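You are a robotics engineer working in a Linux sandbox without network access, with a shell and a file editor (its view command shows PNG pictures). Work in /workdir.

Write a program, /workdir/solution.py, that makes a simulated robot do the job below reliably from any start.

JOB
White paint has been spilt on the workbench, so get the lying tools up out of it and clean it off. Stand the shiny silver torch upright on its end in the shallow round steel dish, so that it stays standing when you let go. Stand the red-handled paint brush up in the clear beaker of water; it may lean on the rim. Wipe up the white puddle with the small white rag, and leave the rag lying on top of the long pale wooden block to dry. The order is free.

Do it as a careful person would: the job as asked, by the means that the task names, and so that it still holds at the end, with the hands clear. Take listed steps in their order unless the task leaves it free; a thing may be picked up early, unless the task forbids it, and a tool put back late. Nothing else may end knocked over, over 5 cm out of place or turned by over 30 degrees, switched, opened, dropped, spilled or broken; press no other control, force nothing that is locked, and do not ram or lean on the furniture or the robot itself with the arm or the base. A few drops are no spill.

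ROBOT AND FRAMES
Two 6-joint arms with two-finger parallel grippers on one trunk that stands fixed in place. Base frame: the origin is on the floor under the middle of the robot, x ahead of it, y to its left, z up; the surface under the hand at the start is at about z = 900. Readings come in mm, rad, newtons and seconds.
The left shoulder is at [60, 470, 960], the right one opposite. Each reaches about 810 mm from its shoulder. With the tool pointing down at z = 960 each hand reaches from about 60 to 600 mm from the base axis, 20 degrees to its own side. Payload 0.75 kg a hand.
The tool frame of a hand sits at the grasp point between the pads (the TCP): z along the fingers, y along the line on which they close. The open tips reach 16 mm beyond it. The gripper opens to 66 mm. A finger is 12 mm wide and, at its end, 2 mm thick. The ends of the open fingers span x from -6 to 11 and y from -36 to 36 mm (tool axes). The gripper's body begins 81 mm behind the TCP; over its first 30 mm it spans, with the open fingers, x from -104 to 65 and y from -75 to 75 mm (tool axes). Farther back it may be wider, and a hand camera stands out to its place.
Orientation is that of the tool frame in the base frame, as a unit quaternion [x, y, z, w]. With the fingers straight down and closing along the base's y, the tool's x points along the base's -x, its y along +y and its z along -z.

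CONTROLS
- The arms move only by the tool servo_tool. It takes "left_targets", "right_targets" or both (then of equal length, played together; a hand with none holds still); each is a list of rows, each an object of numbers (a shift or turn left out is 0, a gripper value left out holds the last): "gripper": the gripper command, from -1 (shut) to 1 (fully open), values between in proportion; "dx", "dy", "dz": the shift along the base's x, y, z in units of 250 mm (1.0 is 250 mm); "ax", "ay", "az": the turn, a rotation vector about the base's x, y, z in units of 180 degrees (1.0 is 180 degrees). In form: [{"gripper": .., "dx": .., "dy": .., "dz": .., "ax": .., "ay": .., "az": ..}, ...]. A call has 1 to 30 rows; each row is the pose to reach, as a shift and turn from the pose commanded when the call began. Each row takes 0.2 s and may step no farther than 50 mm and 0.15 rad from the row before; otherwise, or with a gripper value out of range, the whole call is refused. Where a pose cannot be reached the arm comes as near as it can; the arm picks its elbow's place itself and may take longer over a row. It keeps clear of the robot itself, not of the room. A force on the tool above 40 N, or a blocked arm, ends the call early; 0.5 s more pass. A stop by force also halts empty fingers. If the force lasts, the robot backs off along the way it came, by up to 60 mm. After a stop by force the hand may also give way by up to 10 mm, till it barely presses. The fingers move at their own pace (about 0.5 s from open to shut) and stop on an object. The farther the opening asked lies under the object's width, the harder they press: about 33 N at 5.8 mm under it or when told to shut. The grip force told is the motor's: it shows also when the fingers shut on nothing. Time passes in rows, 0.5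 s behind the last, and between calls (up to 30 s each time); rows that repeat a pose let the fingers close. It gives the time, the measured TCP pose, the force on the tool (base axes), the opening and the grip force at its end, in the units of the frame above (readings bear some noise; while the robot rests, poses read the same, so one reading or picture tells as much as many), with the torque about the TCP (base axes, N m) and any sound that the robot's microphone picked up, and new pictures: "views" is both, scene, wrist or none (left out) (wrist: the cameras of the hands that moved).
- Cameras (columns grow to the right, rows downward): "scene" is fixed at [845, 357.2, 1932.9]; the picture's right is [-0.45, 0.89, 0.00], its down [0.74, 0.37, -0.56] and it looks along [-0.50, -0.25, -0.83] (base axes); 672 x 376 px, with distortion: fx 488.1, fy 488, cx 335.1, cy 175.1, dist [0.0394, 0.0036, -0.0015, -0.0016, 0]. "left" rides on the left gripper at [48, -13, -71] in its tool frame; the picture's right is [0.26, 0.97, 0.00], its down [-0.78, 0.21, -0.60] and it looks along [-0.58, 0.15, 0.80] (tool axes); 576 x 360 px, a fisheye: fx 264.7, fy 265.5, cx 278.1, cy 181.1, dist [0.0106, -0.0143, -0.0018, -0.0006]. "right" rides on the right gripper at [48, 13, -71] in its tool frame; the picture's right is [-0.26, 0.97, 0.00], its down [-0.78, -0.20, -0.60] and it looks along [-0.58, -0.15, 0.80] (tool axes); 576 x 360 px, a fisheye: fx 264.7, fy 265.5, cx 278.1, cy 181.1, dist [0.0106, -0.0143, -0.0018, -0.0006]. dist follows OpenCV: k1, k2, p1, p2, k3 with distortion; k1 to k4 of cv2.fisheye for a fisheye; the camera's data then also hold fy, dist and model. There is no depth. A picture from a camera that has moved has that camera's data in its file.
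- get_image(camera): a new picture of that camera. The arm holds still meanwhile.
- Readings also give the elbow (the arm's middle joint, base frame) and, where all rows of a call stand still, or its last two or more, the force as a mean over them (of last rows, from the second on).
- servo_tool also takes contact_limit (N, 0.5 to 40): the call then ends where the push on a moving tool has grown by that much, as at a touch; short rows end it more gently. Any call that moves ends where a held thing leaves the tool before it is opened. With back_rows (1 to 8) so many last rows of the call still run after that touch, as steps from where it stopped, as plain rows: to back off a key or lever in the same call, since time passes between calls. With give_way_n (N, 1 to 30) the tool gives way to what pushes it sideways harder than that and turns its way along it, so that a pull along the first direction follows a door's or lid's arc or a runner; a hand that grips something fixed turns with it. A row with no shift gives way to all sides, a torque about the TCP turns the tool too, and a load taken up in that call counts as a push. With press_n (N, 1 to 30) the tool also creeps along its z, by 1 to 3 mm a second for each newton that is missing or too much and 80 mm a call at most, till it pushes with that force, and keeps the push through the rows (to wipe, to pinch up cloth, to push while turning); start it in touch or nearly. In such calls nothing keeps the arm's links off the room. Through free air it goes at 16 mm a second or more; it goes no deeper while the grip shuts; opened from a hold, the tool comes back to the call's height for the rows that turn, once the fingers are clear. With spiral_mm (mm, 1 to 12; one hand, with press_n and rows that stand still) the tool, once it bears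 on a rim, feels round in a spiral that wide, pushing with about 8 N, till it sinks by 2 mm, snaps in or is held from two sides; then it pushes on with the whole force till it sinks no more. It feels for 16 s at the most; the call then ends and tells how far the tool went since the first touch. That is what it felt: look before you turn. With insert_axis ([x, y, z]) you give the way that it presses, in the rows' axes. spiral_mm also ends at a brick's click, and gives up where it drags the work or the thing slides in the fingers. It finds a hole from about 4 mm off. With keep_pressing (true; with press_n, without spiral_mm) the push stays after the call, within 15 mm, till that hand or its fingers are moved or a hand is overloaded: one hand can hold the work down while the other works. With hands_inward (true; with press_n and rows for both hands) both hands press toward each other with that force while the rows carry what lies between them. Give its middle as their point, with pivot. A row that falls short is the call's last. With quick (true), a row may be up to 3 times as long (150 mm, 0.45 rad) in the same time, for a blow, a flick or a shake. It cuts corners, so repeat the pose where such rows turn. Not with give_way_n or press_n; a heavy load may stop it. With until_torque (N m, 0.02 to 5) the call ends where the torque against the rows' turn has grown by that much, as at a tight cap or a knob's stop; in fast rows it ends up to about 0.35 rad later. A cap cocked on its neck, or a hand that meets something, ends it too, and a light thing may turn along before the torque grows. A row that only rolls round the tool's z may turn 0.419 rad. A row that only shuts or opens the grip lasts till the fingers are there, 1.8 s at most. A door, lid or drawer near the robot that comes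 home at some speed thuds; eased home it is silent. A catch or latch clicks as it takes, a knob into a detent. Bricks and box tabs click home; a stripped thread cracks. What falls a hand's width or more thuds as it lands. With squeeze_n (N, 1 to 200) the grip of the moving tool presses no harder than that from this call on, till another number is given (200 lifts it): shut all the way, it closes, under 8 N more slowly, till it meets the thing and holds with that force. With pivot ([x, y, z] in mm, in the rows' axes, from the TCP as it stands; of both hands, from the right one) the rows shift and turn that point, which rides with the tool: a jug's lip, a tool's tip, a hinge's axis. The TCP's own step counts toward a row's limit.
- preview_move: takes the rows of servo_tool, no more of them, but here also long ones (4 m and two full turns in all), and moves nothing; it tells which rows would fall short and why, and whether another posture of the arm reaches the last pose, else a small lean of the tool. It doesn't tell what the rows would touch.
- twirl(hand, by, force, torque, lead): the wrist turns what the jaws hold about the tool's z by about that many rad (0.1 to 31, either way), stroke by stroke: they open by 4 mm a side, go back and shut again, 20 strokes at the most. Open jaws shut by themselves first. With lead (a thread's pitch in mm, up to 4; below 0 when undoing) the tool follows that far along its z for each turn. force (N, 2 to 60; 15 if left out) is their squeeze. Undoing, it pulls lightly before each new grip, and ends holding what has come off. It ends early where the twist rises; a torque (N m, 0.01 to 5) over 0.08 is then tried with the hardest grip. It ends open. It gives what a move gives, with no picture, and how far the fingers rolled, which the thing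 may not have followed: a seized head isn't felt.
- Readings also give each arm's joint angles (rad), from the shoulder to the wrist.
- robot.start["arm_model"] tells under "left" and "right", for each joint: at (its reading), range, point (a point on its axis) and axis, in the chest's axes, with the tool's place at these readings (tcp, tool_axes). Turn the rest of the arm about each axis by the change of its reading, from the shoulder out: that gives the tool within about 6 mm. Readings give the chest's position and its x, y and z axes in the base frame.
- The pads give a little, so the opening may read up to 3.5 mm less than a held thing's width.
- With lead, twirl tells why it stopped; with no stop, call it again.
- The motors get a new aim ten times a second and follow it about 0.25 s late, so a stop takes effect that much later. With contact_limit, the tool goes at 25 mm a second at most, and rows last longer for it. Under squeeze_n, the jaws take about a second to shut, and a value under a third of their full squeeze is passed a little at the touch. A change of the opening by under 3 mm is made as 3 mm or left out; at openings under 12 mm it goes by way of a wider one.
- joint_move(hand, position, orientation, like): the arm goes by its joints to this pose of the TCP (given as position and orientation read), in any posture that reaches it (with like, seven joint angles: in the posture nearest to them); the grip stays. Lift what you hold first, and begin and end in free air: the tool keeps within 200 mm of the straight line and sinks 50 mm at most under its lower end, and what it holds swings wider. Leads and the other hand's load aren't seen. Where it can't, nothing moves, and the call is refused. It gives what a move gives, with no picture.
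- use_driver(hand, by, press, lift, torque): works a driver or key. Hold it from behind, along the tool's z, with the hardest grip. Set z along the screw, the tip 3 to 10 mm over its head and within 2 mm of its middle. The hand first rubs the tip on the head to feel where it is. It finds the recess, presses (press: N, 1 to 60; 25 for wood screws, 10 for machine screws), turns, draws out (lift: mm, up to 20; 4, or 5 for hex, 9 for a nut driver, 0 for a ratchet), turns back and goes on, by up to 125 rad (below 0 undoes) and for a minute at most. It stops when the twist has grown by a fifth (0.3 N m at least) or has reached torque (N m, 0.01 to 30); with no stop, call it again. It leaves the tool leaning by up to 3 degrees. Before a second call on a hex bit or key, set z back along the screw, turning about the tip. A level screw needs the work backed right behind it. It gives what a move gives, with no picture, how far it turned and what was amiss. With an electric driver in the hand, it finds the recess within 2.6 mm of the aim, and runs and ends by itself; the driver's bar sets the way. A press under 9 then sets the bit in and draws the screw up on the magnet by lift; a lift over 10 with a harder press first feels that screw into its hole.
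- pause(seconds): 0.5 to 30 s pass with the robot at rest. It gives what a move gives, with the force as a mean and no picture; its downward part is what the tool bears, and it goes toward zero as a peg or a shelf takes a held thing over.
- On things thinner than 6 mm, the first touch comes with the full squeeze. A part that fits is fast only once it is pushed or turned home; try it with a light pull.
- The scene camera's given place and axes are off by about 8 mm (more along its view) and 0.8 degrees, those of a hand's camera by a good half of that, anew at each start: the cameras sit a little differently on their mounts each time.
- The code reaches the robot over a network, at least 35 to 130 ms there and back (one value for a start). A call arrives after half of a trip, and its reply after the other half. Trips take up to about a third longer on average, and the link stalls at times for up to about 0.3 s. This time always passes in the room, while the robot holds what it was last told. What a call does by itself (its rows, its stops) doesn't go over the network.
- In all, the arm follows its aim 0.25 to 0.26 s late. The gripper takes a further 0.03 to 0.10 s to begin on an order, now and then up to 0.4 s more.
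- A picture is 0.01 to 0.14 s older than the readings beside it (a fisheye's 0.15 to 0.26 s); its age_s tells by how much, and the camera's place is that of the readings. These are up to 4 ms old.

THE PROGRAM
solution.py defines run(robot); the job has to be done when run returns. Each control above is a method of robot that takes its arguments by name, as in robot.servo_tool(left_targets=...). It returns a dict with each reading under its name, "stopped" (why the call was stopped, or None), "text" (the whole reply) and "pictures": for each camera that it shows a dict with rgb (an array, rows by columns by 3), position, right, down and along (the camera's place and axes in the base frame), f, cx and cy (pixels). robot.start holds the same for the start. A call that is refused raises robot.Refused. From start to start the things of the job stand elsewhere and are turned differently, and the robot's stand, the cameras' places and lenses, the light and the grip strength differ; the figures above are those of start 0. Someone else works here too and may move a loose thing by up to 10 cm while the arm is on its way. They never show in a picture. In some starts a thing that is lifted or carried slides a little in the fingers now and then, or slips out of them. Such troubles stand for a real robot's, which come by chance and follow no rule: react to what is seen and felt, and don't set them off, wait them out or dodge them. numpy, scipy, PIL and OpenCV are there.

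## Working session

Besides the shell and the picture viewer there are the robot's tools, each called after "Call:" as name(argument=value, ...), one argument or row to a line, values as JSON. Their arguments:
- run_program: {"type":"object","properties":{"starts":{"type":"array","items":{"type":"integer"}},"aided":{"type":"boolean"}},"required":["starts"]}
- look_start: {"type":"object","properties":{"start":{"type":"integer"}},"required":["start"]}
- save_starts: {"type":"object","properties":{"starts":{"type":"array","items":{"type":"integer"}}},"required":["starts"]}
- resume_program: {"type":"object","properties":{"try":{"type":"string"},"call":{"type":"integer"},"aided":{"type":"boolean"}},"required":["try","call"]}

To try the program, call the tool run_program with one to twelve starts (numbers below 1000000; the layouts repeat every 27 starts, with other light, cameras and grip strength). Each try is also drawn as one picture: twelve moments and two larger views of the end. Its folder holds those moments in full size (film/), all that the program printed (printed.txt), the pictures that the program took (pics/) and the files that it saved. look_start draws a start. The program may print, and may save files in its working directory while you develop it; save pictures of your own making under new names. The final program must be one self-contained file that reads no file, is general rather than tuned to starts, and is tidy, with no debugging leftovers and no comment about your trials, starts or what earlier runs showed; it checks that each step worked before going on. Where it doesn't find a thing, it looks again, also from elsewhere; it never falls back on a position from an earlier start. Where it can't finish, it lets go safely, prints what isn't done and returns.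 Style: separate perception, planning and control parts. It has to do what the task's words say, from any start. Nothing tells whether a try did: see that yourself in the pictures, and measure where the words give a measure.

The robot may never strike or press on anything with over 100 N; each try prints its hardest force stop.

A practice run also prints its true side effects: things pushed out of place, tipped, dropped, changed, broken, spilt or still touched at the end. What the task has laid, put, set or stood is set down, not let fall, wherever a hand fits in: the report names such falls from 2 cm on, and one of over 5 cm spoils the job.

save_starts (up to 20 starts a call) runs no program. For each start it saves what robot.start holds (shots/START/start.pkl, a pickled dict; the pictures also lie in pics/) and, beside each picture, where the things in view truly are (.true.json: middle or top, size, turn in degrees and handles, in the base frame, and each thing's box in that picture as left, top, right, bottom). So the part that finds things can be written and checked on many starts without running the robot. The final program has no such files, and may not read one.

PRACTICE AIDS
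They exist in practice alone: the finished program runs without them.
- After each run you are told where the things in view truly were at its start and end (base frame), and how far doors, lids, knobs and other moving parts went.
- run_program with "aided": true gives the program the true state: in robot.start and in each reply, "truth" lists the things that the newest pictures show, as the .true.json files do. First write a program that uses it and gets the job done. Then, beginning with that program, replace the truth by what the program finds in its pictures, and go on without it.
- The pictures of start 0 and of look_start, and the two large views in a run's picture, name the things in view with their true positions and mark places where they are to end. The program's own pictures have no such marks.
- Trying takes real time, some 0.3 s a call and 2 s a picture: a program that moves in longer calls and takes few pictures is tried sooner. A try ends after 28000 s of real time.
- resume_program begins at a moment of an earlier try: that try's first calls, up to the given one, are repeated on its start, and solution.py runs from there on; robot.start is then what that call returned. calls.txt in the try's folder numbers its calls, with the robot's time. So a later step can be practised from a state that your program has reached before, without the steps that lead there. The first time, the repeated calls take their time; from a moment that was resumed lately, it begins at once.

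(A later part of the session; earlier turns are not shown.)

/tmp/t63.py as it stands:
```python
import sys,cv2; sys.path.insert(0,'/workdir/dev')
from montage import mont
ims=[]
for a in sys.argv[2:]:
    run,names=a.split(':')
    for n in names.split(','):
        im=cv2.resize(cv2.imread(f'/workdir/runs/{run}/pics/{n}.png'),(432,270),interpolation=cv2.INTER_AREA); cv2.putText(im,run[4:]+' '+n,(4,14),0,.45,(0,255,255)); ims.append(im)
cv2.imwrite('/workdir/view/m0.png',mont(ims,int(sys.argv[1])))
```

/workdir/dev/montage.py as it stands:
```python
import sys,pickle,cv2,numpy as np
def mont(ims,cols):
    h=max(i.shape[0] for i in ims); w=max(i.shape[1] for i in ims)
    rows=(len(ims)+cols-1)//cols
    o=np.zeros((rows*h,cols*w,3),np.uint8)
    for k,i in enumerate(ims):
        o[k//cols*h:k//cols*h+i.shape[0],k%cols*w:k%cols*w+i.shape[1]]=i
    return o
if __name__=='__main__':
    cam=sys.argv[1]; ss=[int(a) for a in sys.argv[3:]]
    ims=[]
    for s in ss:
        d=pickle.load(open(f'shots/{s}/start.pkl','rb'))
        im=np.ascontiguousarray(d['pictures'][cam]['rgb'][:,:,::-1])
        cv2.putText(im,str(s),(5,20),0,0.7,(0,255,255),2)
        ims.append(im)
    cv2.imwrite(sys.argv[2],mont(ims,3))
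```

View /workdir/view/m0.png

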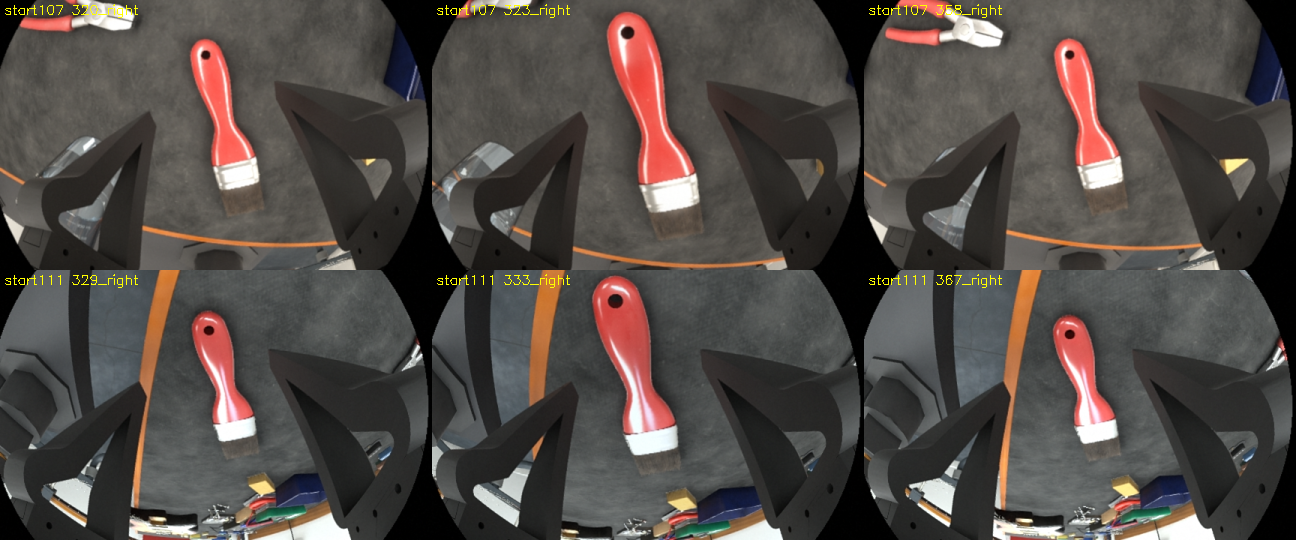

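Call:
run_program(
  starts=[113,114,115,116,117,118],
)

```text
start 113: the program ran to its end; ended at 906 s after 379 calls; force stops 0; side effects: none; picture: runs/059_start113/film.png
truly, at the start (base frame, mm): torch middle [419.0, 308.0, 922.0], turned -39.0 degrees; steel parts dish middle [624.0, 102.0, 921.0], turned 80.0 degrees; paint brush middle [467.0, -388.0, 908.0], turned 144.0 degrees; water beaker middle [528.0, -65.0, 960.0], turned 173.0 degrees; white rag middle [595.0, 241.0, 903.0], its own corners [[542.0, 257.0, 903.0], [614.0, 193.0, 903.0], [647.0, 223.0, 903.0], [575.0, 287.0, 903.0]], 100% lying open; maple offcut middle [465.0, 504.0, 910.0], turned -88.0 degrees; guitar neck middle [204.0, -771.0, 992.0], turned -21.0 degrees; inner neck holder bar middle [259.0, -807.0, 1020.0], turned to -0.0 degrees (shut 0.0, open 110.0); outer neck holder bar middle [95.0, -746.0, 980.0], turned to 0.6 degrees (shut 0.0, open 110.0); G guitar string middle [282.0, -815.0, 933.0]; B guitar string middle [300.0, -821.0, 941.0]; high E guitar string middle [324.0, -824.0, 944.0]; D guitar string middle [277.0, -820.0, 930.0]; sanding block middle [628.0, -539.0, 910.0], turned -42.0 degrees; A guitar string middle [282.0, -833.0, 932.0]; low E guitar string middle [292.0, -842.0, 934.0]
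truly, at the end (base frame, mm): torch middle [623.0, 98.0, 996.0], turned 5.0 degrees; steel parts dish middle [624.0, 102.0, 921.0], turned 80.0 degrees; paint brush middle [554.0, -58.0, 1002.0], turned -165.0 degrees; water beaker middle [528.0, -65.0, 960.0], turned 173.0 degrees; white rag middle [466.0, 492.0, 926.0], its own corners [[495.0, 460.0, 923.0], [490.0, 522.0, 923.0], [453.0, 537.0, 923.0], [455.0, 473.0, 923.0]], 84% lying open; maple offcut middle [465.0, 504.0, 910.0], turned -88.0 degrees; guitar neck middle [204.0, -771.0, 992.0], turned -21.0 degrees; inner neck holder bar middle [259.0, -807.0, 1020.0], turned to -0.0 degrees (shut 0.0, open 110.0); sixth tuning peg middle [36.0, -662.0, 975.0], turned to 0.0 degrees (shut 0.0, open 360.0); outer neck holder bar middle [95.0, -746.0, 980.0], turned to 0.6 degrees (shut 0.0, open 110.0); G guitar string middle [282.0, -815.0, 933.0]; B guitar string middle [300.0, -821.0, 941.0]; high E guitar string middle [324.0, -824.0, 944.0]; D guitar string middle [277.0, -820.0, 930.0]; old bridge plate middle [600.0, 500.0, 906.0], turned -90.0 degrees
truly, parts that move: inner neck holder bar turns from 0 (shut) to 110 (open) degrees: -0 at the start, -0 to -0 on the way, -0 at the end; outer neck holder bar turns from 0 (shut) to 110 (open) degrees: 0.6 at the start, 0.6 to 0.6 on the way, 0.6 at the end; cleaner lid turns from 0 (shut) to 105 (open) degrees: -0 at the start, -0 to -0 on the way, -0 at the end; buffing wheel turns from 0 (shut) to 360 (open) degrees: 0 at the start, 0 to 0 on the way, 0 at the end; kitchen scale tare button slides from 0 (shut) to 2 (open) mm: -0 at the start, -0 to -0 on the way, -0 at the end; cleaner start key slides from 0 (shut) to 2 (open) mm: -0 at the start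, -0 to -0 on the way, -0 at the end; buffer power key slides from 0 (shut) to 2 (open) mm: -0 at the start, -0 to -0 on the way, -0 at the end; multimeter dial turns from 0 (shut) to 180 (open) degrees: 0 at the start, 0 to 0 on the way, 0 at the end
The rag took no more paint: 15% of the puddle's area is left.

start 114: the program ran to its end; ended at 759 s after 356 calls; force stops 0; side effects: none; picture: runs/059_start114/film.png
truly, at the start (base frame, mm): torch middle [350.0, 219.0, 922.0], turned -61.0 degrees; steel parts dish middle [583.0, 84.0, 921.0], turned 7.0 degrees; paint brush middle [507.0, -318.0, 908.0], turned 3.0 degrees; water beaker middle [487.0, -168.0, 960.0], turned -63.0 degrees; white rag middle [545.0, 241.0, 903.0], its own corners [[492.0, 257.0, 903.0], [564.0, 193.0, 903.0], [597.0, 223.0, 903.0], [525.0, 287.0, 903.0]], 100% lying open; maple offcut middle [367.0, 425.0, 910.0], turned -133.0 degrees; old bridge plate middle [550.0, 500.0, 906.0], turned -90.0 degrees; guitar neck middle [154.0, -771.0, 992.0], turned -21.0 degrees; inner neck holder bar middle [209.0, -807.0, 1020.0], turned to -0.0 degrees (shut 0.0, open 110.0); sanding block middle [578.0, -539.0, 910.0], turned -42.0 degrees; sixth tuning peg middle [-14.0, -662.0, 975.0], turned to 0.0 degrees (shut 0.0, open 360.0); high E guitar string middle [274.0, -824.0, 944.0]; B guitar string middle [250.0, -821.0, 941.0]; outer neck holder bar middle [45.0, -746.0, 980.0], turned to 0.6 degrees (shut 0.0, open 110.0); G guitar string middle [232.0, -815.0, 933.0]; D guitar string middle [227.0, -820.0, 930.0]
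truly, at the end (base frame, mm): torch middle [578.0, 82.0, 996.0], turned 2.0 degrees; steel parts dish middle [583.0, 84.0, 921.0], turned 7.0 degrees; paint brush middle [493.0, -143.0, 1002.0], turned -103.0 degrees; water beaker middle [487.0, -168.0, 960.0], turned -63.0 degrees; white rag middle [375.0, 433.0, 929.0], its own corners [[408.0, 470.0, 923.0], [339.0, 423.0, 923.0], [345.0, 397.0, 923.0], [411.0, 447.0, 923.0]], 67% lying open; maple offcut middle [367.0, 425.0, 910.0], turned -133.0 degrees; guitar neck middle [154.0, -771.0, 992.0], turned -21.0 degrees; inner neck holder bar middle [209.0, -807.0, 1020.0], turned to -0.0 degrees (shut 0.0, open 110.0); old bridge plate middle [550.0, 500.0, 906.0], turned -90.0 degrees; sixth tuning peg middle [-14.0, -662.0, 975.0], turned to 0.0 degrees (shut 0.0, open 360.0); sanding block middle [578.0, -539.0, 910.0], turned -42.0 degrees; outer neck holder bar middle [45.0, -746.0, 980.0], turned to 0.6 degrees (shut 0.0, open 110.0); high E guitar string middle [274.0, -824.0, 944.0]; B guitar string middle [250.0, -821.0, 941.0]; G guitar string middle [232.0, -815.0, 933.0]; D guitar string middle [227.0, -820.0, 930.0]
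truly, parts that move: inner neck holder bar turns from 0 (shut) to 110 (open) degrees: -0 at the start, -0 to -0 on the way, -0 at the end; sixth tuning peg turns from 0 (shut) to 360 (open) degrees: 0 at the start, 0 to 0 on the way, 0 at the end; outer neck holder bar turns from 0 (shut) to 110 (open) degrees: 0.6 at the start, 0.6 to 0.6 on the way, 0.6 at the end; fifth tuning peg turns from 0 (shut) to 360 (open) degrees: 0 at the start, 0 to 0 on the way, 0 at the end; cleaner lid turns from 0 (shut) to 105 (open) degrees: -0 at the start, -0 to -0 on the way, -0 at the end; buffing wheel turns from 0 (shut) to 360 (open) degrees: 0 at the start, 0 to 0 on the way, 0 at the end; cleaner start key slides from 0 (shut) to 2 (open) mm: -0 at the start, -0 to -0 on the way, -0 at the end; kitchen scale tare button slides from 0 (shut) to 2 (open) mm: -0 at the start, -0 to -0 on the way, -0 at the end
The rag took no more paint: 16% of the puddle's area is left.

start 115: the program ran to its end; ended at 978 s after 410 calls; force stops 0; side effects: none; picture: runs/059_start115/film.png
truly, at the start (base frame, mm): torch middle [306.0, 202.0, 922.0], turned -73.0 degrees; steel parts dish middle [537.0, 92.0, 921.0], turned 173.0 degrees; paint brush middle [468.0, -320.0, 908.0], turned -72.0 degrees; water beaker middle [450.0, -85.0, 960.0], turned 110.0 degrees; white rag middle [495.0, 241.0, 903.0], its own corners [[442.0, 257.0, 903.0], [514.0, 193.0, 903.0], [547.0, 223.0, 903.0], [475.0, 287.0, 903.0]], 100% lying open; maple offcut middle [385.0, 381.0, 910.0], turned -7.0 degrees; sanding block middle [528.0, -539.0, 910.0], turned -42.0 degrees; inner neck holder bar middle [159.0, -807.0, 1020.0], turned to -0.0 degrees (shut 0.0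, open 110.0); guitar neck middle [104.0, -771.0, 992.0], turned -21.0 degrees; black meter plug middle [597.0, -670.0, 967.0], turned -86.0 degrees; red meter plug middle [606.0, -688.0, 967.0], turned -86.0 degrees; high E guitar string middle [224.0, -824.0, 944.0]; B guitar string middle [200.0, -821.0, 941.0]; G guitar string middle [182.0, -815.0, 933.0]; spare knob middle [654.0, -524.0, 912.0], turned -50.0 degrees; D guitar string middle [177.0, -820.0, 930.0]
truly, at the end (base frame, mm): torch middle [533.0, 89.0, 996.0], turned 1.0 degrees; steel parts dish middle [537.0, 92.0, 921.0], turned 173.0 degrees; paint brush middle [460.0, -61.0, 1002.0], turned -112.0 degrees; water beaker middle [450.0, -85.0, 960.0], turned 110.0 degrees; white rag middle [378.0, 380.0, 926.0], its own corners [[338.0, 363.0, 923.0], [409.0, 353.0, 923.0], [422.0, 387.0, 923.0], [346.0, 407.0, 923.0]], 68% lying open; maple offcut middle [385.0, 381.0, 910.0], turned -6.0 degrees; old bridge plate middle [500.0, 500.0, 906.0], turned -90.0 degrees; sanding block middle [528.0, -539.0, 910.0], turned -42.0 degrees; inner neck holder bar middle [159.0, -807.0, 1020.0], turned to -0.0 degrees (shut 0.0, open 110.0); guitar neck middle [104.0, -771.0, 992.0], turned -21.0 degrees; dull control plate middle [590.0, 480.0, 901.0], turned -95.0 degrees; high E guitar string middle [224.0, -824.0, 944.0]; black meter plug middle [597.0, -670.0, 967.0], turned -86.0 degrees; B guitar string middle [200.0, -821.0, 941.0]; G guitar string middle [182.0, -815.0, 933.0]
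truly, parts that move: inner neck holder bar turns from 0 (shut) to 110 (open) degrees: -0 at the start, -0 to -0 on the way, -0 at the end; cleaner start key slides from 0 (shut) to 2 (open) mm: -0 at the start, -0 to -0 on the way, -0 at the end; buffing wheel turns from 0 (shut) to 360 (open) degrees: 0 at the start, 0 to 0 on the way, 0 at the end; multimeter dial turns from 0 (shut) to 180 (open) degrees: 0 at the start, 0 to 0 on the way, 0 at the end; cleaner lid turns from 0 (shut) to 105 (open) degrees: -0 at the start, -0 to -0 on the way, -0 at the end; buffer power key slides from 0 (shut) to 2 (open) mm: -0 at the start, -0 to -0 on the way, -0 at the end; kitchen scale tare button slides from 0 (shut) to 2 (open) mm: -0 at the start, -0 to -0 on the way, -0 at the end; peg winder handle turns from 0 (shut) to 360 (open) degrees: 0 at the start, 0 to 0 on the way, 0 at the end
Setback: the torch does not sit well in the fingers.
Setback: the torch slipped in the fingers.
The rag took no more paint: 5% of the puddle's area is left.

start 116: the program ran to its end; ended at 578 s after 283 calls; force stops 0; side effects: none; picture: runs/059_start116/film.png
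truly, at the start (base frame, mm): torch middle [395.0, 229.0, 922.0], turned 153.0 degrees; steel parts dish middle [610.0, 93.0, 921.0], turned -157.0 degrees; paint brush middle [405.0, -251.0, 908.0], turned -149.0 degrees; water beaker middle [495.0, -81.0, 960.0], turned -174.0 degrees; white rag middle [545.0, 241.0, 903.0], its own corners [[492.0, 257.0, 903.0], [564.0, 193.0, 903.0], [597.0, 223.0, 903.0], [525.0, 287.0, 903.0]], 100% lying open; maple offcut middle [396.0, 426.0, 910.0], turned -136.0 degrees; old bridge plate middle [550.0, 500.0, 906.0], turned -90.0 degrees; guitar neck middle [154.0, -771.0, 992.0], turned -21.0 degrees; sanding block middle [578.0, -539.0, 910.0], turned -42.0 degrees; inner neck holder bar middle [209.0, -807.0, 1020.0], turned to -0.0 degrees (shut 0.0, open 110.0); high E guitar string middle [274.0, -824.0, 944.0]; B guitar string middle [250.0, -821.0, 941.0]; outer neck holder bar middle [45.0, -746.0, 980.0], turned to 0.6 degrees (shut 0.0, open 110.0); G guitar string middle [232.0, -815.0, 933.0]; dull control plate middle [640.0, 480.0, 901.0], turned -95.0 degrees; D guitar string middle [227.0, -820.0, 930.0]
truly, at the end (base frame, mm): torch middle [591.0, 89.0, 996.0], turned 17.0 degrees; steel parts dish middle [610.0, 93.0, 921.0], turned -157.0 degrees; paint brush middle [519.0, -69.0, 1002.0], turned -156.0 degrees; water beaker middle [495.0, -80.0, 960.0], turned -175.0 degrees; white rag middle [397.0, 421.0, 925.0], its own corners [[380.0, 377.0, 923.0], [441.0, 432.0, 923.0], [418.0, 461.0, 923.0], [353.0, 410.0, 923.0]], 86% lying open; maple offcut middle [396.0, 426.0, 910.0], turned -136.0 degrees; guitar neck middle [154.0, -771.0, 992.0], turned -21.0 degrees; inner neck holder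 bar middle [209.0, -807.0, 1020.0], turned to -0.0 degrees (shut 0.0, open 110.0); old bridge plate middle [550.0, 500.0, 906.0], turned -90.0 degrees; outer neck holder bar middle [45.0, -746.0, 980.0], turned to 0.6 degrees (shut 0.0, open 110.0); sanding block middle [578.0, -539.0, 910.0], turned -42.0 degrees; high E guitar string middle [274.0, -824.0, 944.0]; B guitar string middle [250.0, -821.0, 941.0]; G guitar string middle [232.0, -815.0, 933.0]; D guitar string middle [227.0, -820.0, 930.0]
truly, parts that move: inner neck holder bar turns from 0 (shut) to 110 (open) degrees: -0 at the start, -0 to -0 on the way, -0 at the end; outer neck holder bar turns from 0 (shut) to 110 (open) degrees: 0.6 at the start, 0.6 to 0.6 on the way, 0.6 at the end; buffing wheel turns from 0 (shut) to 360 (open) degrees: 0 at the start, 0 to 0 on the way, 0 at the end; cleaner start key slides from 0 (shut) to 2 (open) mm: -0 at the start, -0 to -0 on the way, -0 at the end; cleaner lid turns from 0 (shut) to 105 (open) degrees: -0 at the start, -0 to -0 on the way, -0 at the end; kitchen scale tare button slides from 0 (shut) to 2 (open) mm: -0 at the start, -0 to -0 on the way, -0 at the end; buffer power key slides from 0 (shut) to 2 (open) mm: -0 at the start, -0 to -0 on the way, -0 at the end; multimeter dial turns from 0 (shut) to 180 (open) degrees: 0 at the start, 0 to 0 on the way, 0 at the end
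The rag took no more paint: 13% of the puddle's area is left.

start 117: the program ran to its end; ended at 598 s after 284 calls; force stops 0; side effects: none; picture: runs/059_start117/film.png
truly, at the start (base frame, mm): torch middle [378.0, 138.0, 922.0], turned 56.0 degrees; steel parts dish middle [540.0, 80.0, 921.0], turned -90.0 degrees; paint brush middle [402.0, -330.0, 908.0], turned 144.0 degrees; water beaker middle [480.0, -158.0, 960.0], turned -121.0 degrees; white rag middle [545.0, 241.0, 903.0], its own corners [[492.0, 257.0, 903.0], [564.0, 193.0, 903.0], [597.0, 223.0, 903.0], [525.0, 287.0, 903.0]], 100% lying open; maple offcut middle [369.0, 304.0, 910.0], turned 163.0 degrees; old bridge plate middle [550.0, 500.0, 906.0], turned -90.0 degrees; guitar neck middle [154.0, -771.0, 992.0], turned -21.0 degrees; inner neck holder bar middle [209.0, -807.0, 1020.0], turned to -0.0 degrees (shut 0.0, open 110.0); sanding block middle [578.0, -539.0, 910.0], turned -42.0 degrees; high E guitar string middle [274.0, -824.0, 944.0]; B guitar string middle [250.0, -821.0, 941.0]; outer neck holder bar middle [45.0, -746.0, 980.0], turned to 0.6 degrees (shut 0.0, open 110.0); G guitar string middle [232.0, -815.0, 933.0]; D guitar string middle [227.0, -820.0, 930.0]; dull control plate middle [640.0, 480.0, 901.0], turned -95.0 degrees
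truly, at the end (base frame, mm): torch middle [538.0, 80.0, 996.0], turned -71.0 degrees; steel parts dish middle [540.0, 80.0, 921.0], turned -90.0 degrees; paint brush middle [505.0, -151.0, 1002.0], turned -162.0 degrees; water beaker middle [480.0, -158.0, 960.0], turned -121.0 degrees; white rag middle [362.0, 302.0, 926.0], its own corners [[319.0, 295.0, 923.0], [385.0, 270.0, 923.0], [406.0, 299.0, 923.0], [337.0, 336.0, 923.0]], 70% lying open; maple offcut middle [369.0, 304.0, 910.0], turned 163.0 degrees; guitar neck middle [154.0, -771.0, 992.0], turned -21.0 degrees; inner neck holder bar middle [209.0, -807.0, 1020.0], turned to -0.0 degrees (shut 0.0, open 110.0); old bridge plate middle [550.0, 500.0, 906.0], turned -90.0 degrees; outer neck holder bar middle [45.0, -746.0, 980.0], turned to 0.6 degrees (shut 0.0, open 110.0); sanding block middle [578.0, -539.0, 910.0], turned -42.0 degrees; high E guitar string middle [274.0, -824.0, 944.0]; B guitar string middle [250.0, -821.0, 941.0]; G guitar string middle [232.0, -815.0, 933.0]; D guitar string middle [227.0, -820.0, 930.0]
truly, parts that move: inner neck holder bar turns from 0 (shut) to 110 (open) degrees: -0 at the start, -0 to -0 on the way, -0 at the end; outer neck holder bar turns from 0 (shut) to 110 (open) degrees: 0.6 at the start, 0.6 to 0.6 on the way, 0.6 at the end; cleaner start key slides from 0 (shut) to 2 (open) mm: -0 at the start, -0 to -0 on the way, -0 at the end; cleaner lid turns from 0 (shut) to 105 (open) degrees: -0 at the start, -0 to -0 on the way, -0 at the end; buffing wheel turns from 0 (shut) to 360 (open) degrees: 0 at the start, 0 to 0 on the way, 0 at the end; kitchen scale tare button slides from 0 (shut) to 2 (open) mm: -0 at the start, -0 to -0 on the way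, -0 at the end; buffer power key slides from 0 (shut) to 2 (open) mm: -0 at the start, -0 to -0 on the way, -0 at the end; red tool case lid turns from 0 (shut) to 115 (open) degrees: -0 at the start, -0 to -0 on the way, -0 at the end
The rag took no more paint: 10% of the puddle's area is left.

start 118: the program ran to its end; ended at 1097 s after 429 calls; force stops 0; side effects: none; picture: runs/059_start118/film.png
truly, at the start (base frame, mm): torch middle [343.0, 169.0, 922.0], turned -160.0 degrees; steel parts dish middle [490.0, 30.0, 921.0], turned -90.0 degrees; paint brush middle [420.0, -308.0, 908.0], turned -71.0 degrees; water beaker middle [452.0, -110.0, 960.0], turned -2.0 degrees; white rag middle [495.0, 191.0, 903.0], its own corners [[442.0, 207.0, 903.0], [514.0, 143.0, 903.0], [547.0, 173.0, 903.0], [475.0, 237.0, 903.0]], 100% lying open; maple offcut middle [368.0, 436.0, 910.0], turned 156.0 degrees; sanding block middle [528.0, -589.0, 910.0], turned -42.0 degrees; black meter plug middle [597.0, -720.0, 967.0], turned -86.0 degrees; guitar neck middle [104.0, -821.0, 992.0], turned -21.0 degrees; spare knob middle [654.0, -574.0, 912.0], turned -50.0 degrees; red meter plug middle [606.0, -738.0, 967.0], turned -86.0 degrees
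truly, at the end (base frame, mm): torch middle [485.0, 30.0, 996.0], turned -24.0 degrees; steel parts dish middle [490.0, 30.0, 921.0], turned -90.0 degrees; paint brush middle [465.0, -87.0, 1002.0], turned -119.0 degrees; water beaker middle [452.0, -110.0, 960.0], turned -2.0 degrees; white rag middle [362.0, 438.0, 925.0], its own corners [[313.0, 433.0, 923.0], [386.0, 402.0, 923.0], [399.0, 431.0, 922.0], [332.0, 472.0, 923.0]], 89% lying open; maple offcut middle [368.0, 436.0, 910.0], turned 156.0 degrees; old bridge plate middle [500.0, 450.0, 906.0], turned -90.0 degrees; sanding block middle [528.0, -589.0, 910.0], turned -42.0 degrees; guitar neck middle [104.0, -821.0, 992.0], turned -21.0 degrees; dull control plate middle [590.0, 430.0, 901.0], turned -95.0 degrees; inner neck holder bar middle [159.0, -857.0, 1020.0], turned to -0.0 degrees (shut 0.0, open 110.0)
truly, parts that move: buffer power key slides from 0 (shut) to 2 (open) mm: -0 at the start, -0 to -0 on the way, -0 at the end; buffing wheel turns from 0 (shut) to 360 (open) degrees: 0 at the start, 0 to 0 on the way, 0 at the end; cleaner start key slides from 0 (shut) to 2 (open) mm: -0 at the start, -0 to -0 on the way, -0 at the end; cleaner lid turns from 0 (shut) to 105 (open) degrees: -0 at the start, -0 to -0 on the way, -0 at the end; kitchen scale tare button slides from 0 (shut) to 2 (open) mm: -0 at the start, -0 to -0 on the way, -0 at the end; peg winder handle turns from 0 (shut) to 360 (open) degrees: 0 at the start, 0 to 0 on the way, 0 at the end; inner neck holder bar turns from 0 (shut) to 110 (open) degrees: -0 at the start, -0 to -0 on the way, -0 at the end
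The rag took no more paint: 10% of the puddle's area is left.
```

Call:
run_program(
  starts=[119,120,121,122,123],
)

```text
start 119: the program ran to its end; ended at 902 s after 448 calls; force stops 0; side effects: none; picture: runs/060_start119/film.png
truly, at the start (base frame, mm): torch middle [402.0, 181.0, 922.0], turned 118.0 degrees; steel parts dish middle [670.0, 91.0, 921.0], turned 165.0 degrees; paint brush middle [415.0, -264.0, 908.0], turned -56.0 degrees; water beaker middle [536.0, -94.0, 960.0], turned 88.0 degrees; white rag middle [595.0, 241.0, 903.0], its own corners [[542.0, 257.0, 903.0], [614.0, 193.0, 903.0], [647.0, 223.0, 903.0], [575.0, 287.0, 903.0]], 100% lying open; maple offcut middle [505.0, 466.0, 910.0], turned 92.0 degrees; guitar neck middle [204.0, -771.0, 992.0], turned -21.0 degrees; inner neck holder bar middle [259.0, -807.0, 1020.0], turned to -0.0 degrees (shut 0.0, open 110.0); sixth tuning peg middle [36.0, -662.0, 975.0], turned to 0.0 degrees (shut 0.0, open 360.0); outer neck holder bar middle [95.0, -746.0, 980.0], turned to 0.6 degrees (shut 0.0, open 110.0); old bridge plate middle [600.0, 500.0, 906.0], turned -90.0 degrees; G guitar string middle [282.0, -815.0, 933.0]; B guitar string middle [300.0, -821.0, 941.0]; high E guitar string middle [324.0, -824.0, 944.0]; sanding block middle [628.0, -539.0, 910.0], turned -42.0 degrees; D guitar string middle [277.0, -820.0, 930.0]
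truly, at the end (base frame, mm): torch middle [667.0, 99.0, 996.0], turned -44.0 degrees; steel parts dish middle [670.0, 91.0, 921.0], turned 165.0 degrees; paint brush middle [550.0, -72.0, 1002.0], turned -123.0 degrees; water beaker middle [536.0, -94.0, 960.0], turned 88.0 degrees; white rag middle [503.0, 474.0, 924.0], its own corners [[485.0, 520.0, 923.0], [479.0, 437.0, 923.0], [521.0, 429.0, 923.0], [526.0, 513.0, 923.0]], 100% lying open; maple offcut middle [505.0, 466.0, 910.0], turned 92.0 degrees; guitar neck middle [204.0, -771.0, 992.0], turned -21.0 degrees; inner neck holder bar middle [259.0, -807.0, 1020.0], turned to -0.0 degrees (shut 0.0, open 110.0); sixth tuning peg middle [36.0, -662.0, 975.0], turned to 0.0 degrees (shut 0.0, open 360.0); outer neck holder bar middle [95.0, -746.0, 980.0], turned to 0.6 degrees (shut 0.0, open 110.0); fifth tuning peg middle [1.0, -651.0, 966.0], turned to 0.0 degrees (shut 0.0, open 360.0); G guitar string middle [282.0, -815.0, 933.0]; B guitar string middle [300.0, -821.0, 941.0]; high E guitar string middle [324.0, -824.0, 944.0]; D guitar string middle [277.0, -820.0, 930.0]; A guitar string middle [282.0, -833.0, 932.0]
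truly, parts that move: inner neck holder bar turns from 0 (shut) to 110 (open) degrees: -0 at the start, -0 to -0 on the way, -0 at the end; sixth tuning peg turns from 0 (shut) to 360 (open) degrees: 0 at the start, 0 to 0 on the way, 0 at the end; outer neck holder bar turns from 0 (shut) to 110 (open) degrees: 0.6 at the start, 0.6 to 0.6 on the way, 0.6 at the end; cleaner start key slides from 0 (shut) to 2 (open) mm: -0 at the start, -0 to -0 on the way, -0 at the end; cleaner lid turns from 0 (shut) to 105 (open) degrees: -0 at the start, -0 to -0 on the way, -0 at the end; buffing wheel turns from 0 (shut) to 360 (open) degrees: 0 at the start, 0 to 0 on the way, 0 at the end; fifth tuning peg turns from 0 (shut) to 360 (open) degrees: 0 at the start, 0 to 0 on the way, 0 at the end; buffer power key slides from 0 (shut) to 2 (open) mm: -0 at the start, -0 to -0 on the way, -0 at the end
Setback: the torch has moved.
The rag took no more paint: 10% of the puddle's area is left.

start 120: the program ran to its end; ended at 911 s after 409 calls; force stops 0; side effects: none; picture: runs/060_start120/film.png
truly, at the start (base frame, mm): torch middle [364.0, 115.0, 922.0], turned 91.0 degrees; steel parts dish middle [540.0, 80.0, 921.0], turned -90.0 degrees; paint brush middle [533.0, -339.0, 908.0], turned 115.0 degrees; water beaker middle [495.0, -79.0, 960.0], turned -24.0 degrees; white rag middle [545.0, 241.0, 903.0], its own corners [[492.0, 257.0, 903.0], [564.0, 193.0, 903.0], [597.0, 223.0, 903.0], [525.0, 287.0, 903.0]], 100% lying open; maple offcut middle [353.0, 505.0, 910.0], turned 70.0 degrees; guitar neck middle [154.0, -771.0, 992.0], turned -21.0 degrees; inner neck holder bar middle [209.0, -807.0, 1020.0], turned to -0.0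 degrees (shut 0.0, open 110.0); sanding block middle [578.0, -539.0, 910.0], turned -42.0 degrees; high E guitar string middle [274.0, -824.0, 944.0]; B guitar string middle [250.0, -821.0, 941.0]; outer neck holder bar middle [45.0, -746.0, 980.0], turned to 0.6 degrees (shut 0.0, open 110.0); G guitar string middle [232.0, -815.0, 933.0]; D guitar string middle [227.0, -820.0, 930.0]; A guitar string middle [232.0, -833.0, 932.0]; low E guitar string middle [242.0, -842.0, 934.0]
truly, at the end (base frame, mm): torch middle [542.0, 89.0, 996.0], turned -78.0 degrees; steel parts dish middle [540.0, 80.0, 921.0], turned -90.0 degrees; paint brush middle [520.0, -72.0, 1002.0], turned -164.0 degrees; water beaker middle [495.0, -79.0, 960.0], turned -24.0 degrees; white rag middle [360.0, 510.0, 924.0], its own corners [[364.0, 558.0, 923.0], [323.0, 487.0, 923.0], [356.0, 463.0, 923.0], [397.0, 533.0, 923.0]], 94% lying open; maple offcut middle [353.0, 505.0, 910.0], turned 70.0 degrees; guitar neck middle [154.0, -771.0, 992.0], turned -21.0 degrees; inner neck holder bar middle [209.0, -807.0, 1020.0], turned to -0.0 degrees (shut 0.0, open 110.0); old bridge plate middle [550.0, 500.0, 906.0], turned -90.0 degrees; sanding block middle [578.0, -539.0, 910.0], turned -42.0 degrees; outer neck holder bar middle [45.0, -746.0, 980.0], turned to 0.6 degrees (shut 0.0, open 110.0); high E guitar string middle [274.0, -824.0, 944.0]; B guitar string middle [250.0, -821.0, 941.0]; G guitar string middle [232.0, -815.0, 933.0]; D guitar string middle [227.0, -820.0, 930.0]
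truly, parts that move: inner neck holder bar turns from 0 (shut) to 110 (open) degrees: -0 at the start, -0 to -0 on the way, -0 at the end; outer neck holder bar turns from 0 (shut) to 110 (open) degrees: 0.6 at the start, 0.6 to 0.6 on the way, 0.6 at the end; cleaner start key slides from 0 (shut) to 2 (open) mm: -0 at the start, -0 to -0 on the way, -0 at the end; cleaner lid turns from 0 (shut) to 105 (open) degrees: -0 at the start, -0 to -0 on the way, -0 at the end; buffing wheel turns from 0 (shut) to 360 (open) degrees: 0 at the start, 0 to 0 on the way, 0 at the end; kitchen scale tare button slides from 0 (shut) to 2 (open) mm: -0 at the start, -0 to -0 on the way, -0 at the end; buffer power key slides from 0 (shut) to 2 (open) mm: -0 at the start, -0 to -0 on the way, -0 at the end; multimeter dial turns from 0 (shut) to 180 (open) degrees: 0 at the start, 0 to 0 on the way, 0 at the end
Setback: the brush does not sit well in the fingers.
The rag took no more paint: 7% of the puddle's area is left.

start 121: the program ran to its end; ended at 788 s after 354 calls; force stops 0; side effects: none; picture: runs/060_start121/film.png
truly, at the start (base frame, mm): torch middle [377.0, 313.0, 922.0], turned 2.0 degrees; steel parts dish middle [541.0, 110.0, 921.0], turned 4.0 degrees; paint brush middle [545.0, -342.0, 908.0], turned -120.0 degrees; water beaker middle [488.0, -65.0, 960.0], turned -70.0 degrees; white rag middle [545.0, 241.0, 903.0], its own corners [[492.0, 257.0, 903.0], [564.0, 193.0, 903.0], [597.0, 223.0, 903.0], [525.0, 287.0, 903.0]], 100% lying open; maple offcut middle [355.0, 492.0, 910.0], turned 80.0 degrees; guitar neck middle [154.0, -771.0, 992.0], turned -21.0 degrees; inner neck holder bar middle [209.0, -807.0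, 1020.0], turned to -0.0 degrees (shut 0.0, open 110.0); sanding block middle [578.0, -539.0, 910.0], turned -42.0 degrees; high E guitar string middle [274.0, -824.0, 944.0]; B guitar string middle [250.0, -821.0, 941.0]; outer neck holder bar middle [45.0, -746.0, 980.0], turned to 0.6 degrees (shut 0.0, open 110.0); G guitar string middle [232.0, -815.0, 933.0]; D guitar string middle [227.0, -820.0, 930.0]; A guitar string middle [232.0, -833.0, 932.0]; low E guitar string middle [242.0, -842.0, 934.0]
truly, at the end (base frame, mm): torch middle [537.0, 120.0, 996.0], turned -47.0 degrees; steel parts dish middle [541.0, 110.0, 921.0], turned 4.0 degrees; paint brush middle [498.0, -47.0, 1014.0], turned 72.0 degrees; water beaker middle [488.0, -65.0, 960.0], turned -70.0 degrees; white rag middle [355.0, 482.0, 924.0], its own corners [[376.0, 442.0, 923.0], [384.0, 515.0, 923.0], [347.0, 528.0, 923.0], [333.0, 443.0, 923.0]], 90% lying open; maple offcut middle [355.0, 492.0, 910.0], turned 80.0 degrees; guitar neck middle [154.0, -771.0, 992.0], turned -21.0 degrees; inner neck holder bar middle [209.0, -807.0, 1020.0], turned to -0.0 degrees (shut 0.0, open 110.0); old bridge plate middle [550.0, 500.0, 906.0], turned -90.0 degrees; outer neck holder bar middle [45.0, -746.0, 980.0], turned to 0.6 degrees (shut 0.0, open 110.0); sanding block middle [578.0, -539.0, 910.0], turned -42.0 degrees; B guitar string middle [250.0, -821.0, 941.0]; high E guitar string middle [274.0, -824.0, 944.0]; G guitar string middle [232.0, -815.0, 933.0]; D guitar string middle [227.0, -820.0, 930.0]
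truly, parts that move: inner neck holder bar turns from 0 (shut) to 110 (open) degrees: -0 at the start, -0 to -0 on the way, -0 at the end; outer neck holder bar turns from 0 (shut) to 110 (open) degrees: 0.6 at the start, 0.6 to 0.6 on the way, 0.6 at the end; cleaner start key slides from 0 (shut) to 2 (open) mm: -0 at the start, -0 to -0 on the way, -0 at the end; cleaner lid turns from 0 (shut) to 105 (open) degrees: -0 at the start, -0 to -0 on the way, -0 at the end; buffing wheel turns from 0 (shut) to 360 (open) degrees: 0 at the start, 0 to 0 on the way, 0 at the end; buffer power key slides from 0 (shut) to 2 (open) mm: -0 at the start, -0 to -0 on the way, -0 at the end; kitchen scale tare button slides from 0 (shut) to 2 (open) mm: -0 at the start, -0 to -0 on the way, -0 at the end; peg winder handle turns from 0 (shut) to 360 (open) degrees: 0 at the start, 0 to 0 on the way, 0 at the end
The rag took no more paint: 14% of the puddle's area is left.

start 122: the program ran to its end; ended at 587 s after 303 calls; force stops 0; side effects: none; picture: runs/060_start122/film.png
truly, at the start (base frame, mm): torch middle [389.0, 179.0, 922.0], turned 39.0 degrees; steel parts dish middle [636.0, 98.0, 921.0], turned -90.0 degrees; paint brush middle [382.0, -374.0, 908.0], turned 11.0 degrees; water beaker middle [505.0, -151.0, 960.0], turned 83.0 degrees; white rag middle [545.0, 241.0, 903.0], its own corners [[492.0, 257.0, 903.0], [564.0, 193.0, 903.0], [597.0, 223.0, 903.0], [525.0, 287.0, 903.0]], 100% lying open; maple offcut middle [448.0, 488.0, 910.0], turned 77.0 degrees; old bridge plate middle [550.0, 500.0, 906.0], turned -90.0 degrees; guitar neck middle [154.0, -771.0, 992.0], turned -21.0 degrees; inner neck holder bar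 middle [209.0, -807.0, 1020.0], turned to -0.0 degrees (shut 0.0, open 110.0); sanding block middle [578.0, -539.0, 910.0], turned -42.0 degrees; high E guitar string middle [274.0, -824.0, 944.0]; B guitar string middle [250.0, -821.0, 941.0]; outer neck holder bar middle [45.0, -746.0, 980.0], turned to 0.6 degrees (shut 0.0, open 110.0); G guitar string middle [232.0, -815.0, 933.0]; D guitar string middle [227.0, -820.0, 930.0]; dull control plate middle [640.0, 480.0, 901.0], turned -95.0 degrees
truly, at the end (base frame, mm): torch middle [635.0, 97.0, 996.0], turned -44.0 degrees; steel parts dish middle [636.0, 98.0, 921.0], turned -90.0 degrees; paint brush middle [516.0, -127.0, 1002.0], turned -112.0 degrees; water beaker middle [505.0, -151.0, 960.0], turned 84.0 degrees; white rag middle [449.0, 489.0, 925.0], its own corners [[441.0, 538.0, 923.0], [418.0, 462.0, 923.0], [448.0, 441.0, 923.0], [481.0, 520.0, 923.0]], 81% lying open; maple offcut middle [448.0, 488.0, 910.0], turned 77.0 degrees; guitar neck middle [154.0, -771.0, 992.0], turned -21.0 degrees; inner neck holder bar middle [209.0, -807.0, 1020.0], turned to -0.0 degrees (shut 0.0, open 110.0); old bridge plate middle [550.0, 500.0, 906.0], turned -90.0 degrees; outer neck holder bar middle [45.0, -746.0, 980.0], turned to 0.6 degrees (shut 0.0, open 110.0); sanding block middle [578.0, -539.0, 910.0], turned -42.0 degrees; high E guitar string middle [274.0, -824.0, 944.0]; B guitar string middle [250.0, -821.0, 941.0]; G guitar string middle [232.0, -815.0, 933.0]; D guitar string middle [227.0, -820.0, 930.0]
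truly, parts that move: inner neck holder bar turns from 0 (shut) to 110 (open) degrees: -0 at the start, -0 to -0 on the way, -0 at the end; outer neck holder bar turns from 0 (shut) to 110 (open) degrees: 0.6 at the start, 0.6 to 0.6 on the way, 0.6 at the end; cleaner lid turns from 0 (shut) to 105 (open) degrees: -0 at the start, -0 to -0 on the way, -0 at the end; buffing wheel turns from 0 (shut) to 360 (open) degrees: 0 at the start, 0 to 0 on the way, 0 at the end; kitchen scale tare button slides from 0 (shut) to 2 (open) mm: -0 at the start, -0 to -0 on the way, -0 at the end; cleaner start key slides from 0 (shut) to 2 (open) mm: -0 at the start, -0 to -0 on the way, -0 at the end; sixth tuning peg turns from 0 (shut) to 360 (open) degrees: 0 at the start, 0 to 0 on the way, 0 at the end; buffer power key slides from 0 (shut) to 2 (open) mm: -0 at the start, -0 to -0 on the way, -0 at the end
The rag took no more paint: 26% of the puddle's area is left.

start 123: the program ran to its end; ended at 986 s after 385 calls; force stops 0; side effects: none; picture: runs/060_start123/film.png
truly, at the start (base frame, mm): torch middle [298.0, 217.0, 922.0], turned -123.0 degrees; steel parts dish middle [552.0, 38.0, 921.0], turned 95.0 degrees; paint brush middle [391.0, -228.0, 908.0], turned 3.0 degrees; water beaker middle [444.0, -113.0, 960.0], turned 84.0 degrees; white rag middle [495.0, 191.0, 903.0], its own corners [[442.0, 207.0, 903.0], [514.0, 143.0, 903.0], [547.0, 173.0, 903.0], [475.0, 237.0, 903.0]], 100% lying open; maple offcut middle [389.0, 425.0, 910.0], turned 124.0 degrees; sanding block middle [528.0, -589.0, 910.0], turned -42.0 degrees; black meter plug middle [597.0, -720.0, 967.0], turned -86.0 degrees; guitar neck middle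 [104.0, -821.0, 992.0], turned -21.0 degrees; inner neck holder bar middle [159.0, -857.0, 1020.0], turned to -0.0 degrees (shut 0.0, open 110.0); spare knob middle [654.0, -574.0, 912.0], turned -50.0 degrees; old bridge plate middle [500.0, 450.0, 906.0], turned -90.0 degrees; red meter plug middle [606.0, -738.0, 967.0], turned -86.0 degrees
truly, at the end (base frame, mm): torch middle [548.0, 38.0, 996.0], turned -7.0 degrees; steel parts dish middle [552.0, 38.0, 921.0], turned 95.0 degrees; paint brush middle [450.0, -87.0, 1002.0], turned -105.0 degrees; water beaker middle [444.0, -113.0, 960.0], turned 84.0 degrees; white rag middle [380.0, 429.0, 924.0], its own corners [[336.0, 454.0, 923.0], [381.0, 385.0, 923.0], [414.0, 397.0, 923.0], [375.0, 474.0, 923.0]], 100% lying open; maple offcut middle [389.0, 425.0, 910.0], turned 124.0 degrees; old bridge plate middle [500.0, 450.0, 906.0], turned -90.0 degrees; sanding block middle [528.0, -589.0, 910.0], turned -42.0 degrees; dull control plate middle [590.0, 430.0, 901.0], turned -95.0 degrees; guitar neck middle [104.0, -821.0, 992.0], turned -21.0 degrees; inner neck holder bar middle [159.0, -857.0, 1020.0], turned to -0.0 degrees (shut 0.0, open 110.0)
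truly, parts that move: inner neck holder bar turns from 0 (shut) to 110 (open) degrees: -0 at the start, -0 to -0 on the way, -0 at the end; cleaner start key slides from 0 (shut) to 2 (open) mm: -0 at the start, -0 to -0 on the way, -0 at the end; buffing wheel turns from 0 (shut) to 360 (open) degrees: 0 at the start, 0 to 0 on the way, 0 at the end; cleaner lid turns from 0 (shut) to 105 (open) degrees: -0 at the start, -0 to -0 on the way, -0 at the end; buffer power key slides from 0 (shut) to 2 (open) mm: -0 at the start, -0 to -0 on the way, -0 at the end; kitchen scale tare button slides from 0 (shut) to 2 (open) mm: -0 at the start, -0 to -0 on the way, -0 at the end
The rag took no more paint: 11% of the puddle's area is left.
```

View /workdir/runs/060_start121/film.png

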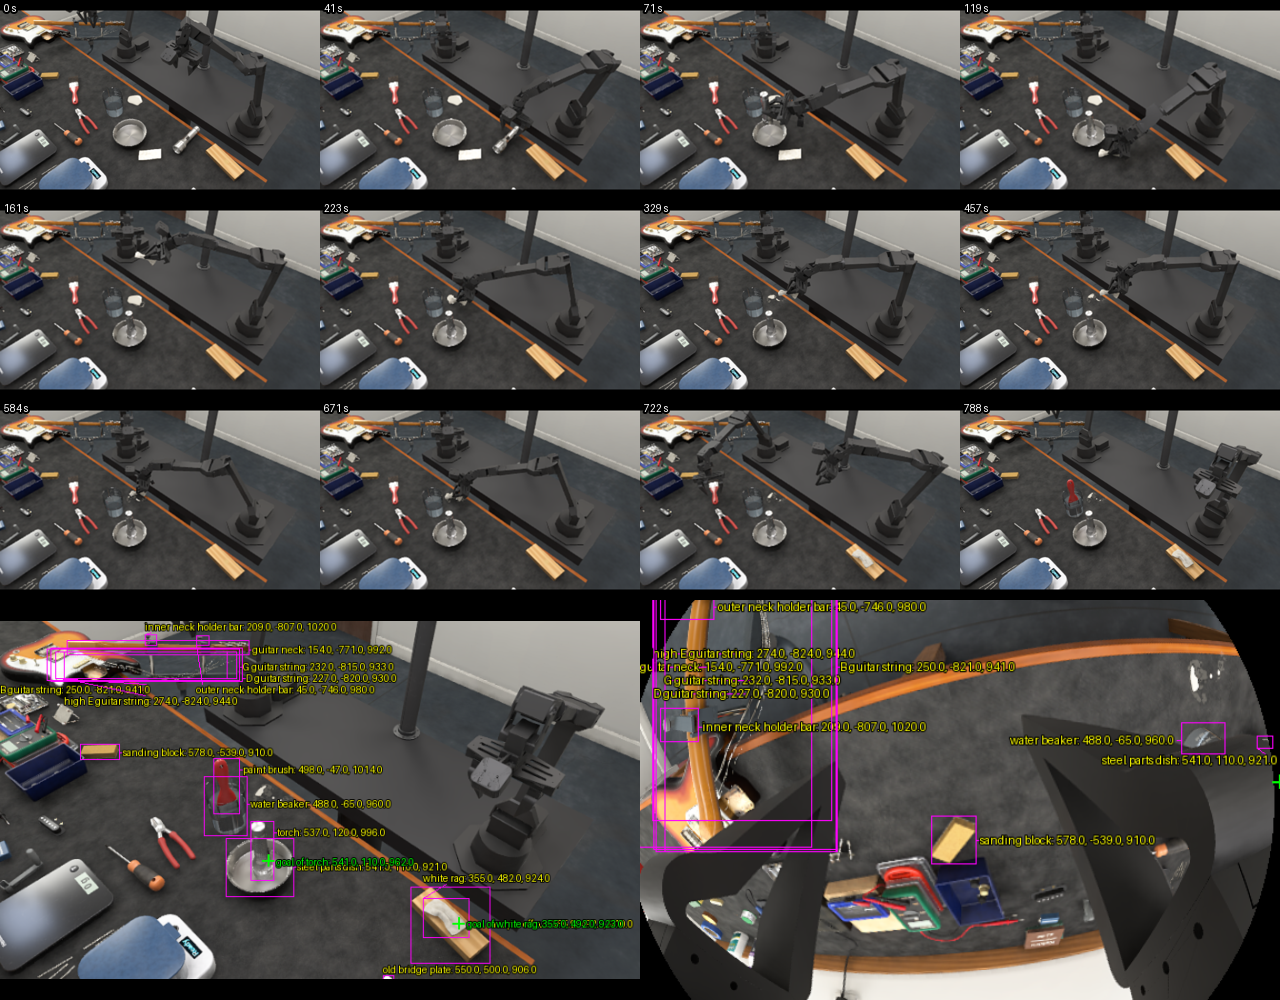

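```bash
cd /workdir; for r in 060_start121 060_start122; do echo == $r; ls runs/$r/pics | grep png | sed 's/.png//' | tr '\n' ' '; echo; done; grep -n "def standing_options" -A42 dev/src/30_planning.py
```

```text
== 060_start121
000_left 000_right 000_scene 007_scene 010_left 014_left 018_right 022_right 028_left 033_left 043_left 051_left 052_right 053_scene 059_left 063_left 076_left 086_left 089_left 104_right 105_scene 129_right 130_scene 150_right 151_scene 175_right 176_scene 189_right 190_scene 203_right 204_scene 215_right 216_scene 227_right 228_scene 240_right 241_scene 254_right 255_scene 268_right 269_scene 281_right 282_scene 293_right 294_scene 306_right 307_scene 312_left 313_right 314_scene 327_left 333_right 337_right 350_right 355_right 356_left 357_scene 361_right 364_right 367_right 373_right 379_scene 382_left 385_left 389_right 392_right 
== 060_start122
000_left 000_right 000_scene 006_scene 009_left 013_left 017_right 021_right 027_left 032_left 046_left 055_left 056_right 057_scene 062_left 066_left 078_left 087_left 091_left 106_right 107_scene 127_right 128_scene 149_right 150_scene 171_right 172_scene 183_right 184_scene 196_right 197_scene 207_right 208_scene 219_right 220_scene 230_right 231_scene 242_right 243_scene 247_left 248_right 249_scene 252_left 253_right 254_scene 258_left 259_right 260_scene 271_left 278_right 282_right 290_right 298_right 299_left 300_scene 303_right 306_right 309_right 315_right 322_scene 325_left 328_left 332_right 335_right 
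253:def standing_options(name, vessel, planner, hold):
254-    """Ways to stand the torch upright in its dish, or the brush in its beaker with a lean away from the hand."""
255-    # A stance: its cost, the lean, and how far short of the vessel's middle the foot is set.
256-    if name == "torch":
257-        floor, half_length, rise = DISH_FLOOR, TORCH_LENGTH / 2, DISH_HEIGHT + 15 + SLIDE_ROOM
258-        stances = ((0, 0.0, 0), (5, 0.0, 16), (15, 0.08, 16), (15, -0.08, 16))
259-    else:
260-        floor, half_length, rise = BEAKER_FLOOR + 8, BRUSH_LENGTH / 2, BEAKER_HEIGHT + SLIDE_ROOM
261-        stances = ((0, 0.2, 10), (15, 0.0, 0))
262-    options = []
263-    for (cost, lean, short), swerve in itertools.product(stances, np.radians(np.arange(-70, 71, 10))):
264-        if not options or cost < min(map(cost_of, options)):
265-            yaw = planner.outward(vessel.p) + swerve
266-            axes = rot_z(yaw + math.pi) @ rot_y(math.pi / 2 - lean)
267-            foot = on_bench(vessel.p, floor) - short * heading(yaw)
268-            placing = Placing(Pose(foot - half_length * axes[:, 0], axes), hold, rise)
269-            options.append((cost + planner.series_cost(placing.poses, from_here=True), placing))
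270-    return options
271-
272-
273-def flat_pose(hold, point, yaw, pitch=0.0):
274-    """The tool pose in which a held rag lies along `yaw`, with the fingertips on `point`."""
275-    tool = Pose(point, rot_z(yaw) @ hold.R.T @ rot_y(pitch))
276-    return tool.shifted(tip_depth(tool) * UP - tool.R[:, 2] * (16, 16, 0))
277-
278-
279-def laying_options(block, planner, hold):
280-    """Ways to lay a held rag along the middle of the block."""
281-    options = []
282-    for flip, skew, pitch in itertools.product((0, math.pi), (0, -0.15, 0.15), (0, -0.2, 0.2, -0.4, 0.4)):
283-        seat = flat_pose(hold, on_bench(block.p, BLOCK_HEIGHT), block.yaw + flip + skew, pitch)
284-        placing = Placing(seat @ hold, hold, 70.0)
285-        options.append((planner.series_cost(placing.poses, from_here=True) + 8 * abs(skew) + 4 * abs(pitch), placing))
286-    return options
287-
288-
289-class Wiping:
290-    """The tool poses for wiping with a rag that lies along `yaw`.
291-
292-    The rag is pinched at its middle, so it bears on the bench mostly with its two ends.
293-    The pinch raises the far end, so the hand pitches by DIP to dab with that one.
294-    The fingertips stay within REACH of the puddle's middle, as the bench may end just beyond.
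295-    """
```

```bash
cd /workdir; python /tmp/t63.py 3 060_start121:350_right,355_right,356_left,361_right,364_right,367_right,373_right,385_left,392_right; grep -n "BEAKER_\|BRUSH_LENGTH" dev/src/10_geometry.py
```

```text
228:BRUSH_LENGTH = 220.0
230:BEAKER_RADIUS, BEAKER_HEIGHT, BEAKER_FLOOR, BEAKER_WATER = 47.0, 120.0, 4.0, 68.0
255:VESSELS = {"dish": (DISH_RADIUS, DISH_HEIGHT), "beaker": (BEAKER_RADIUS, BEAKER_HEIGHT)}
```

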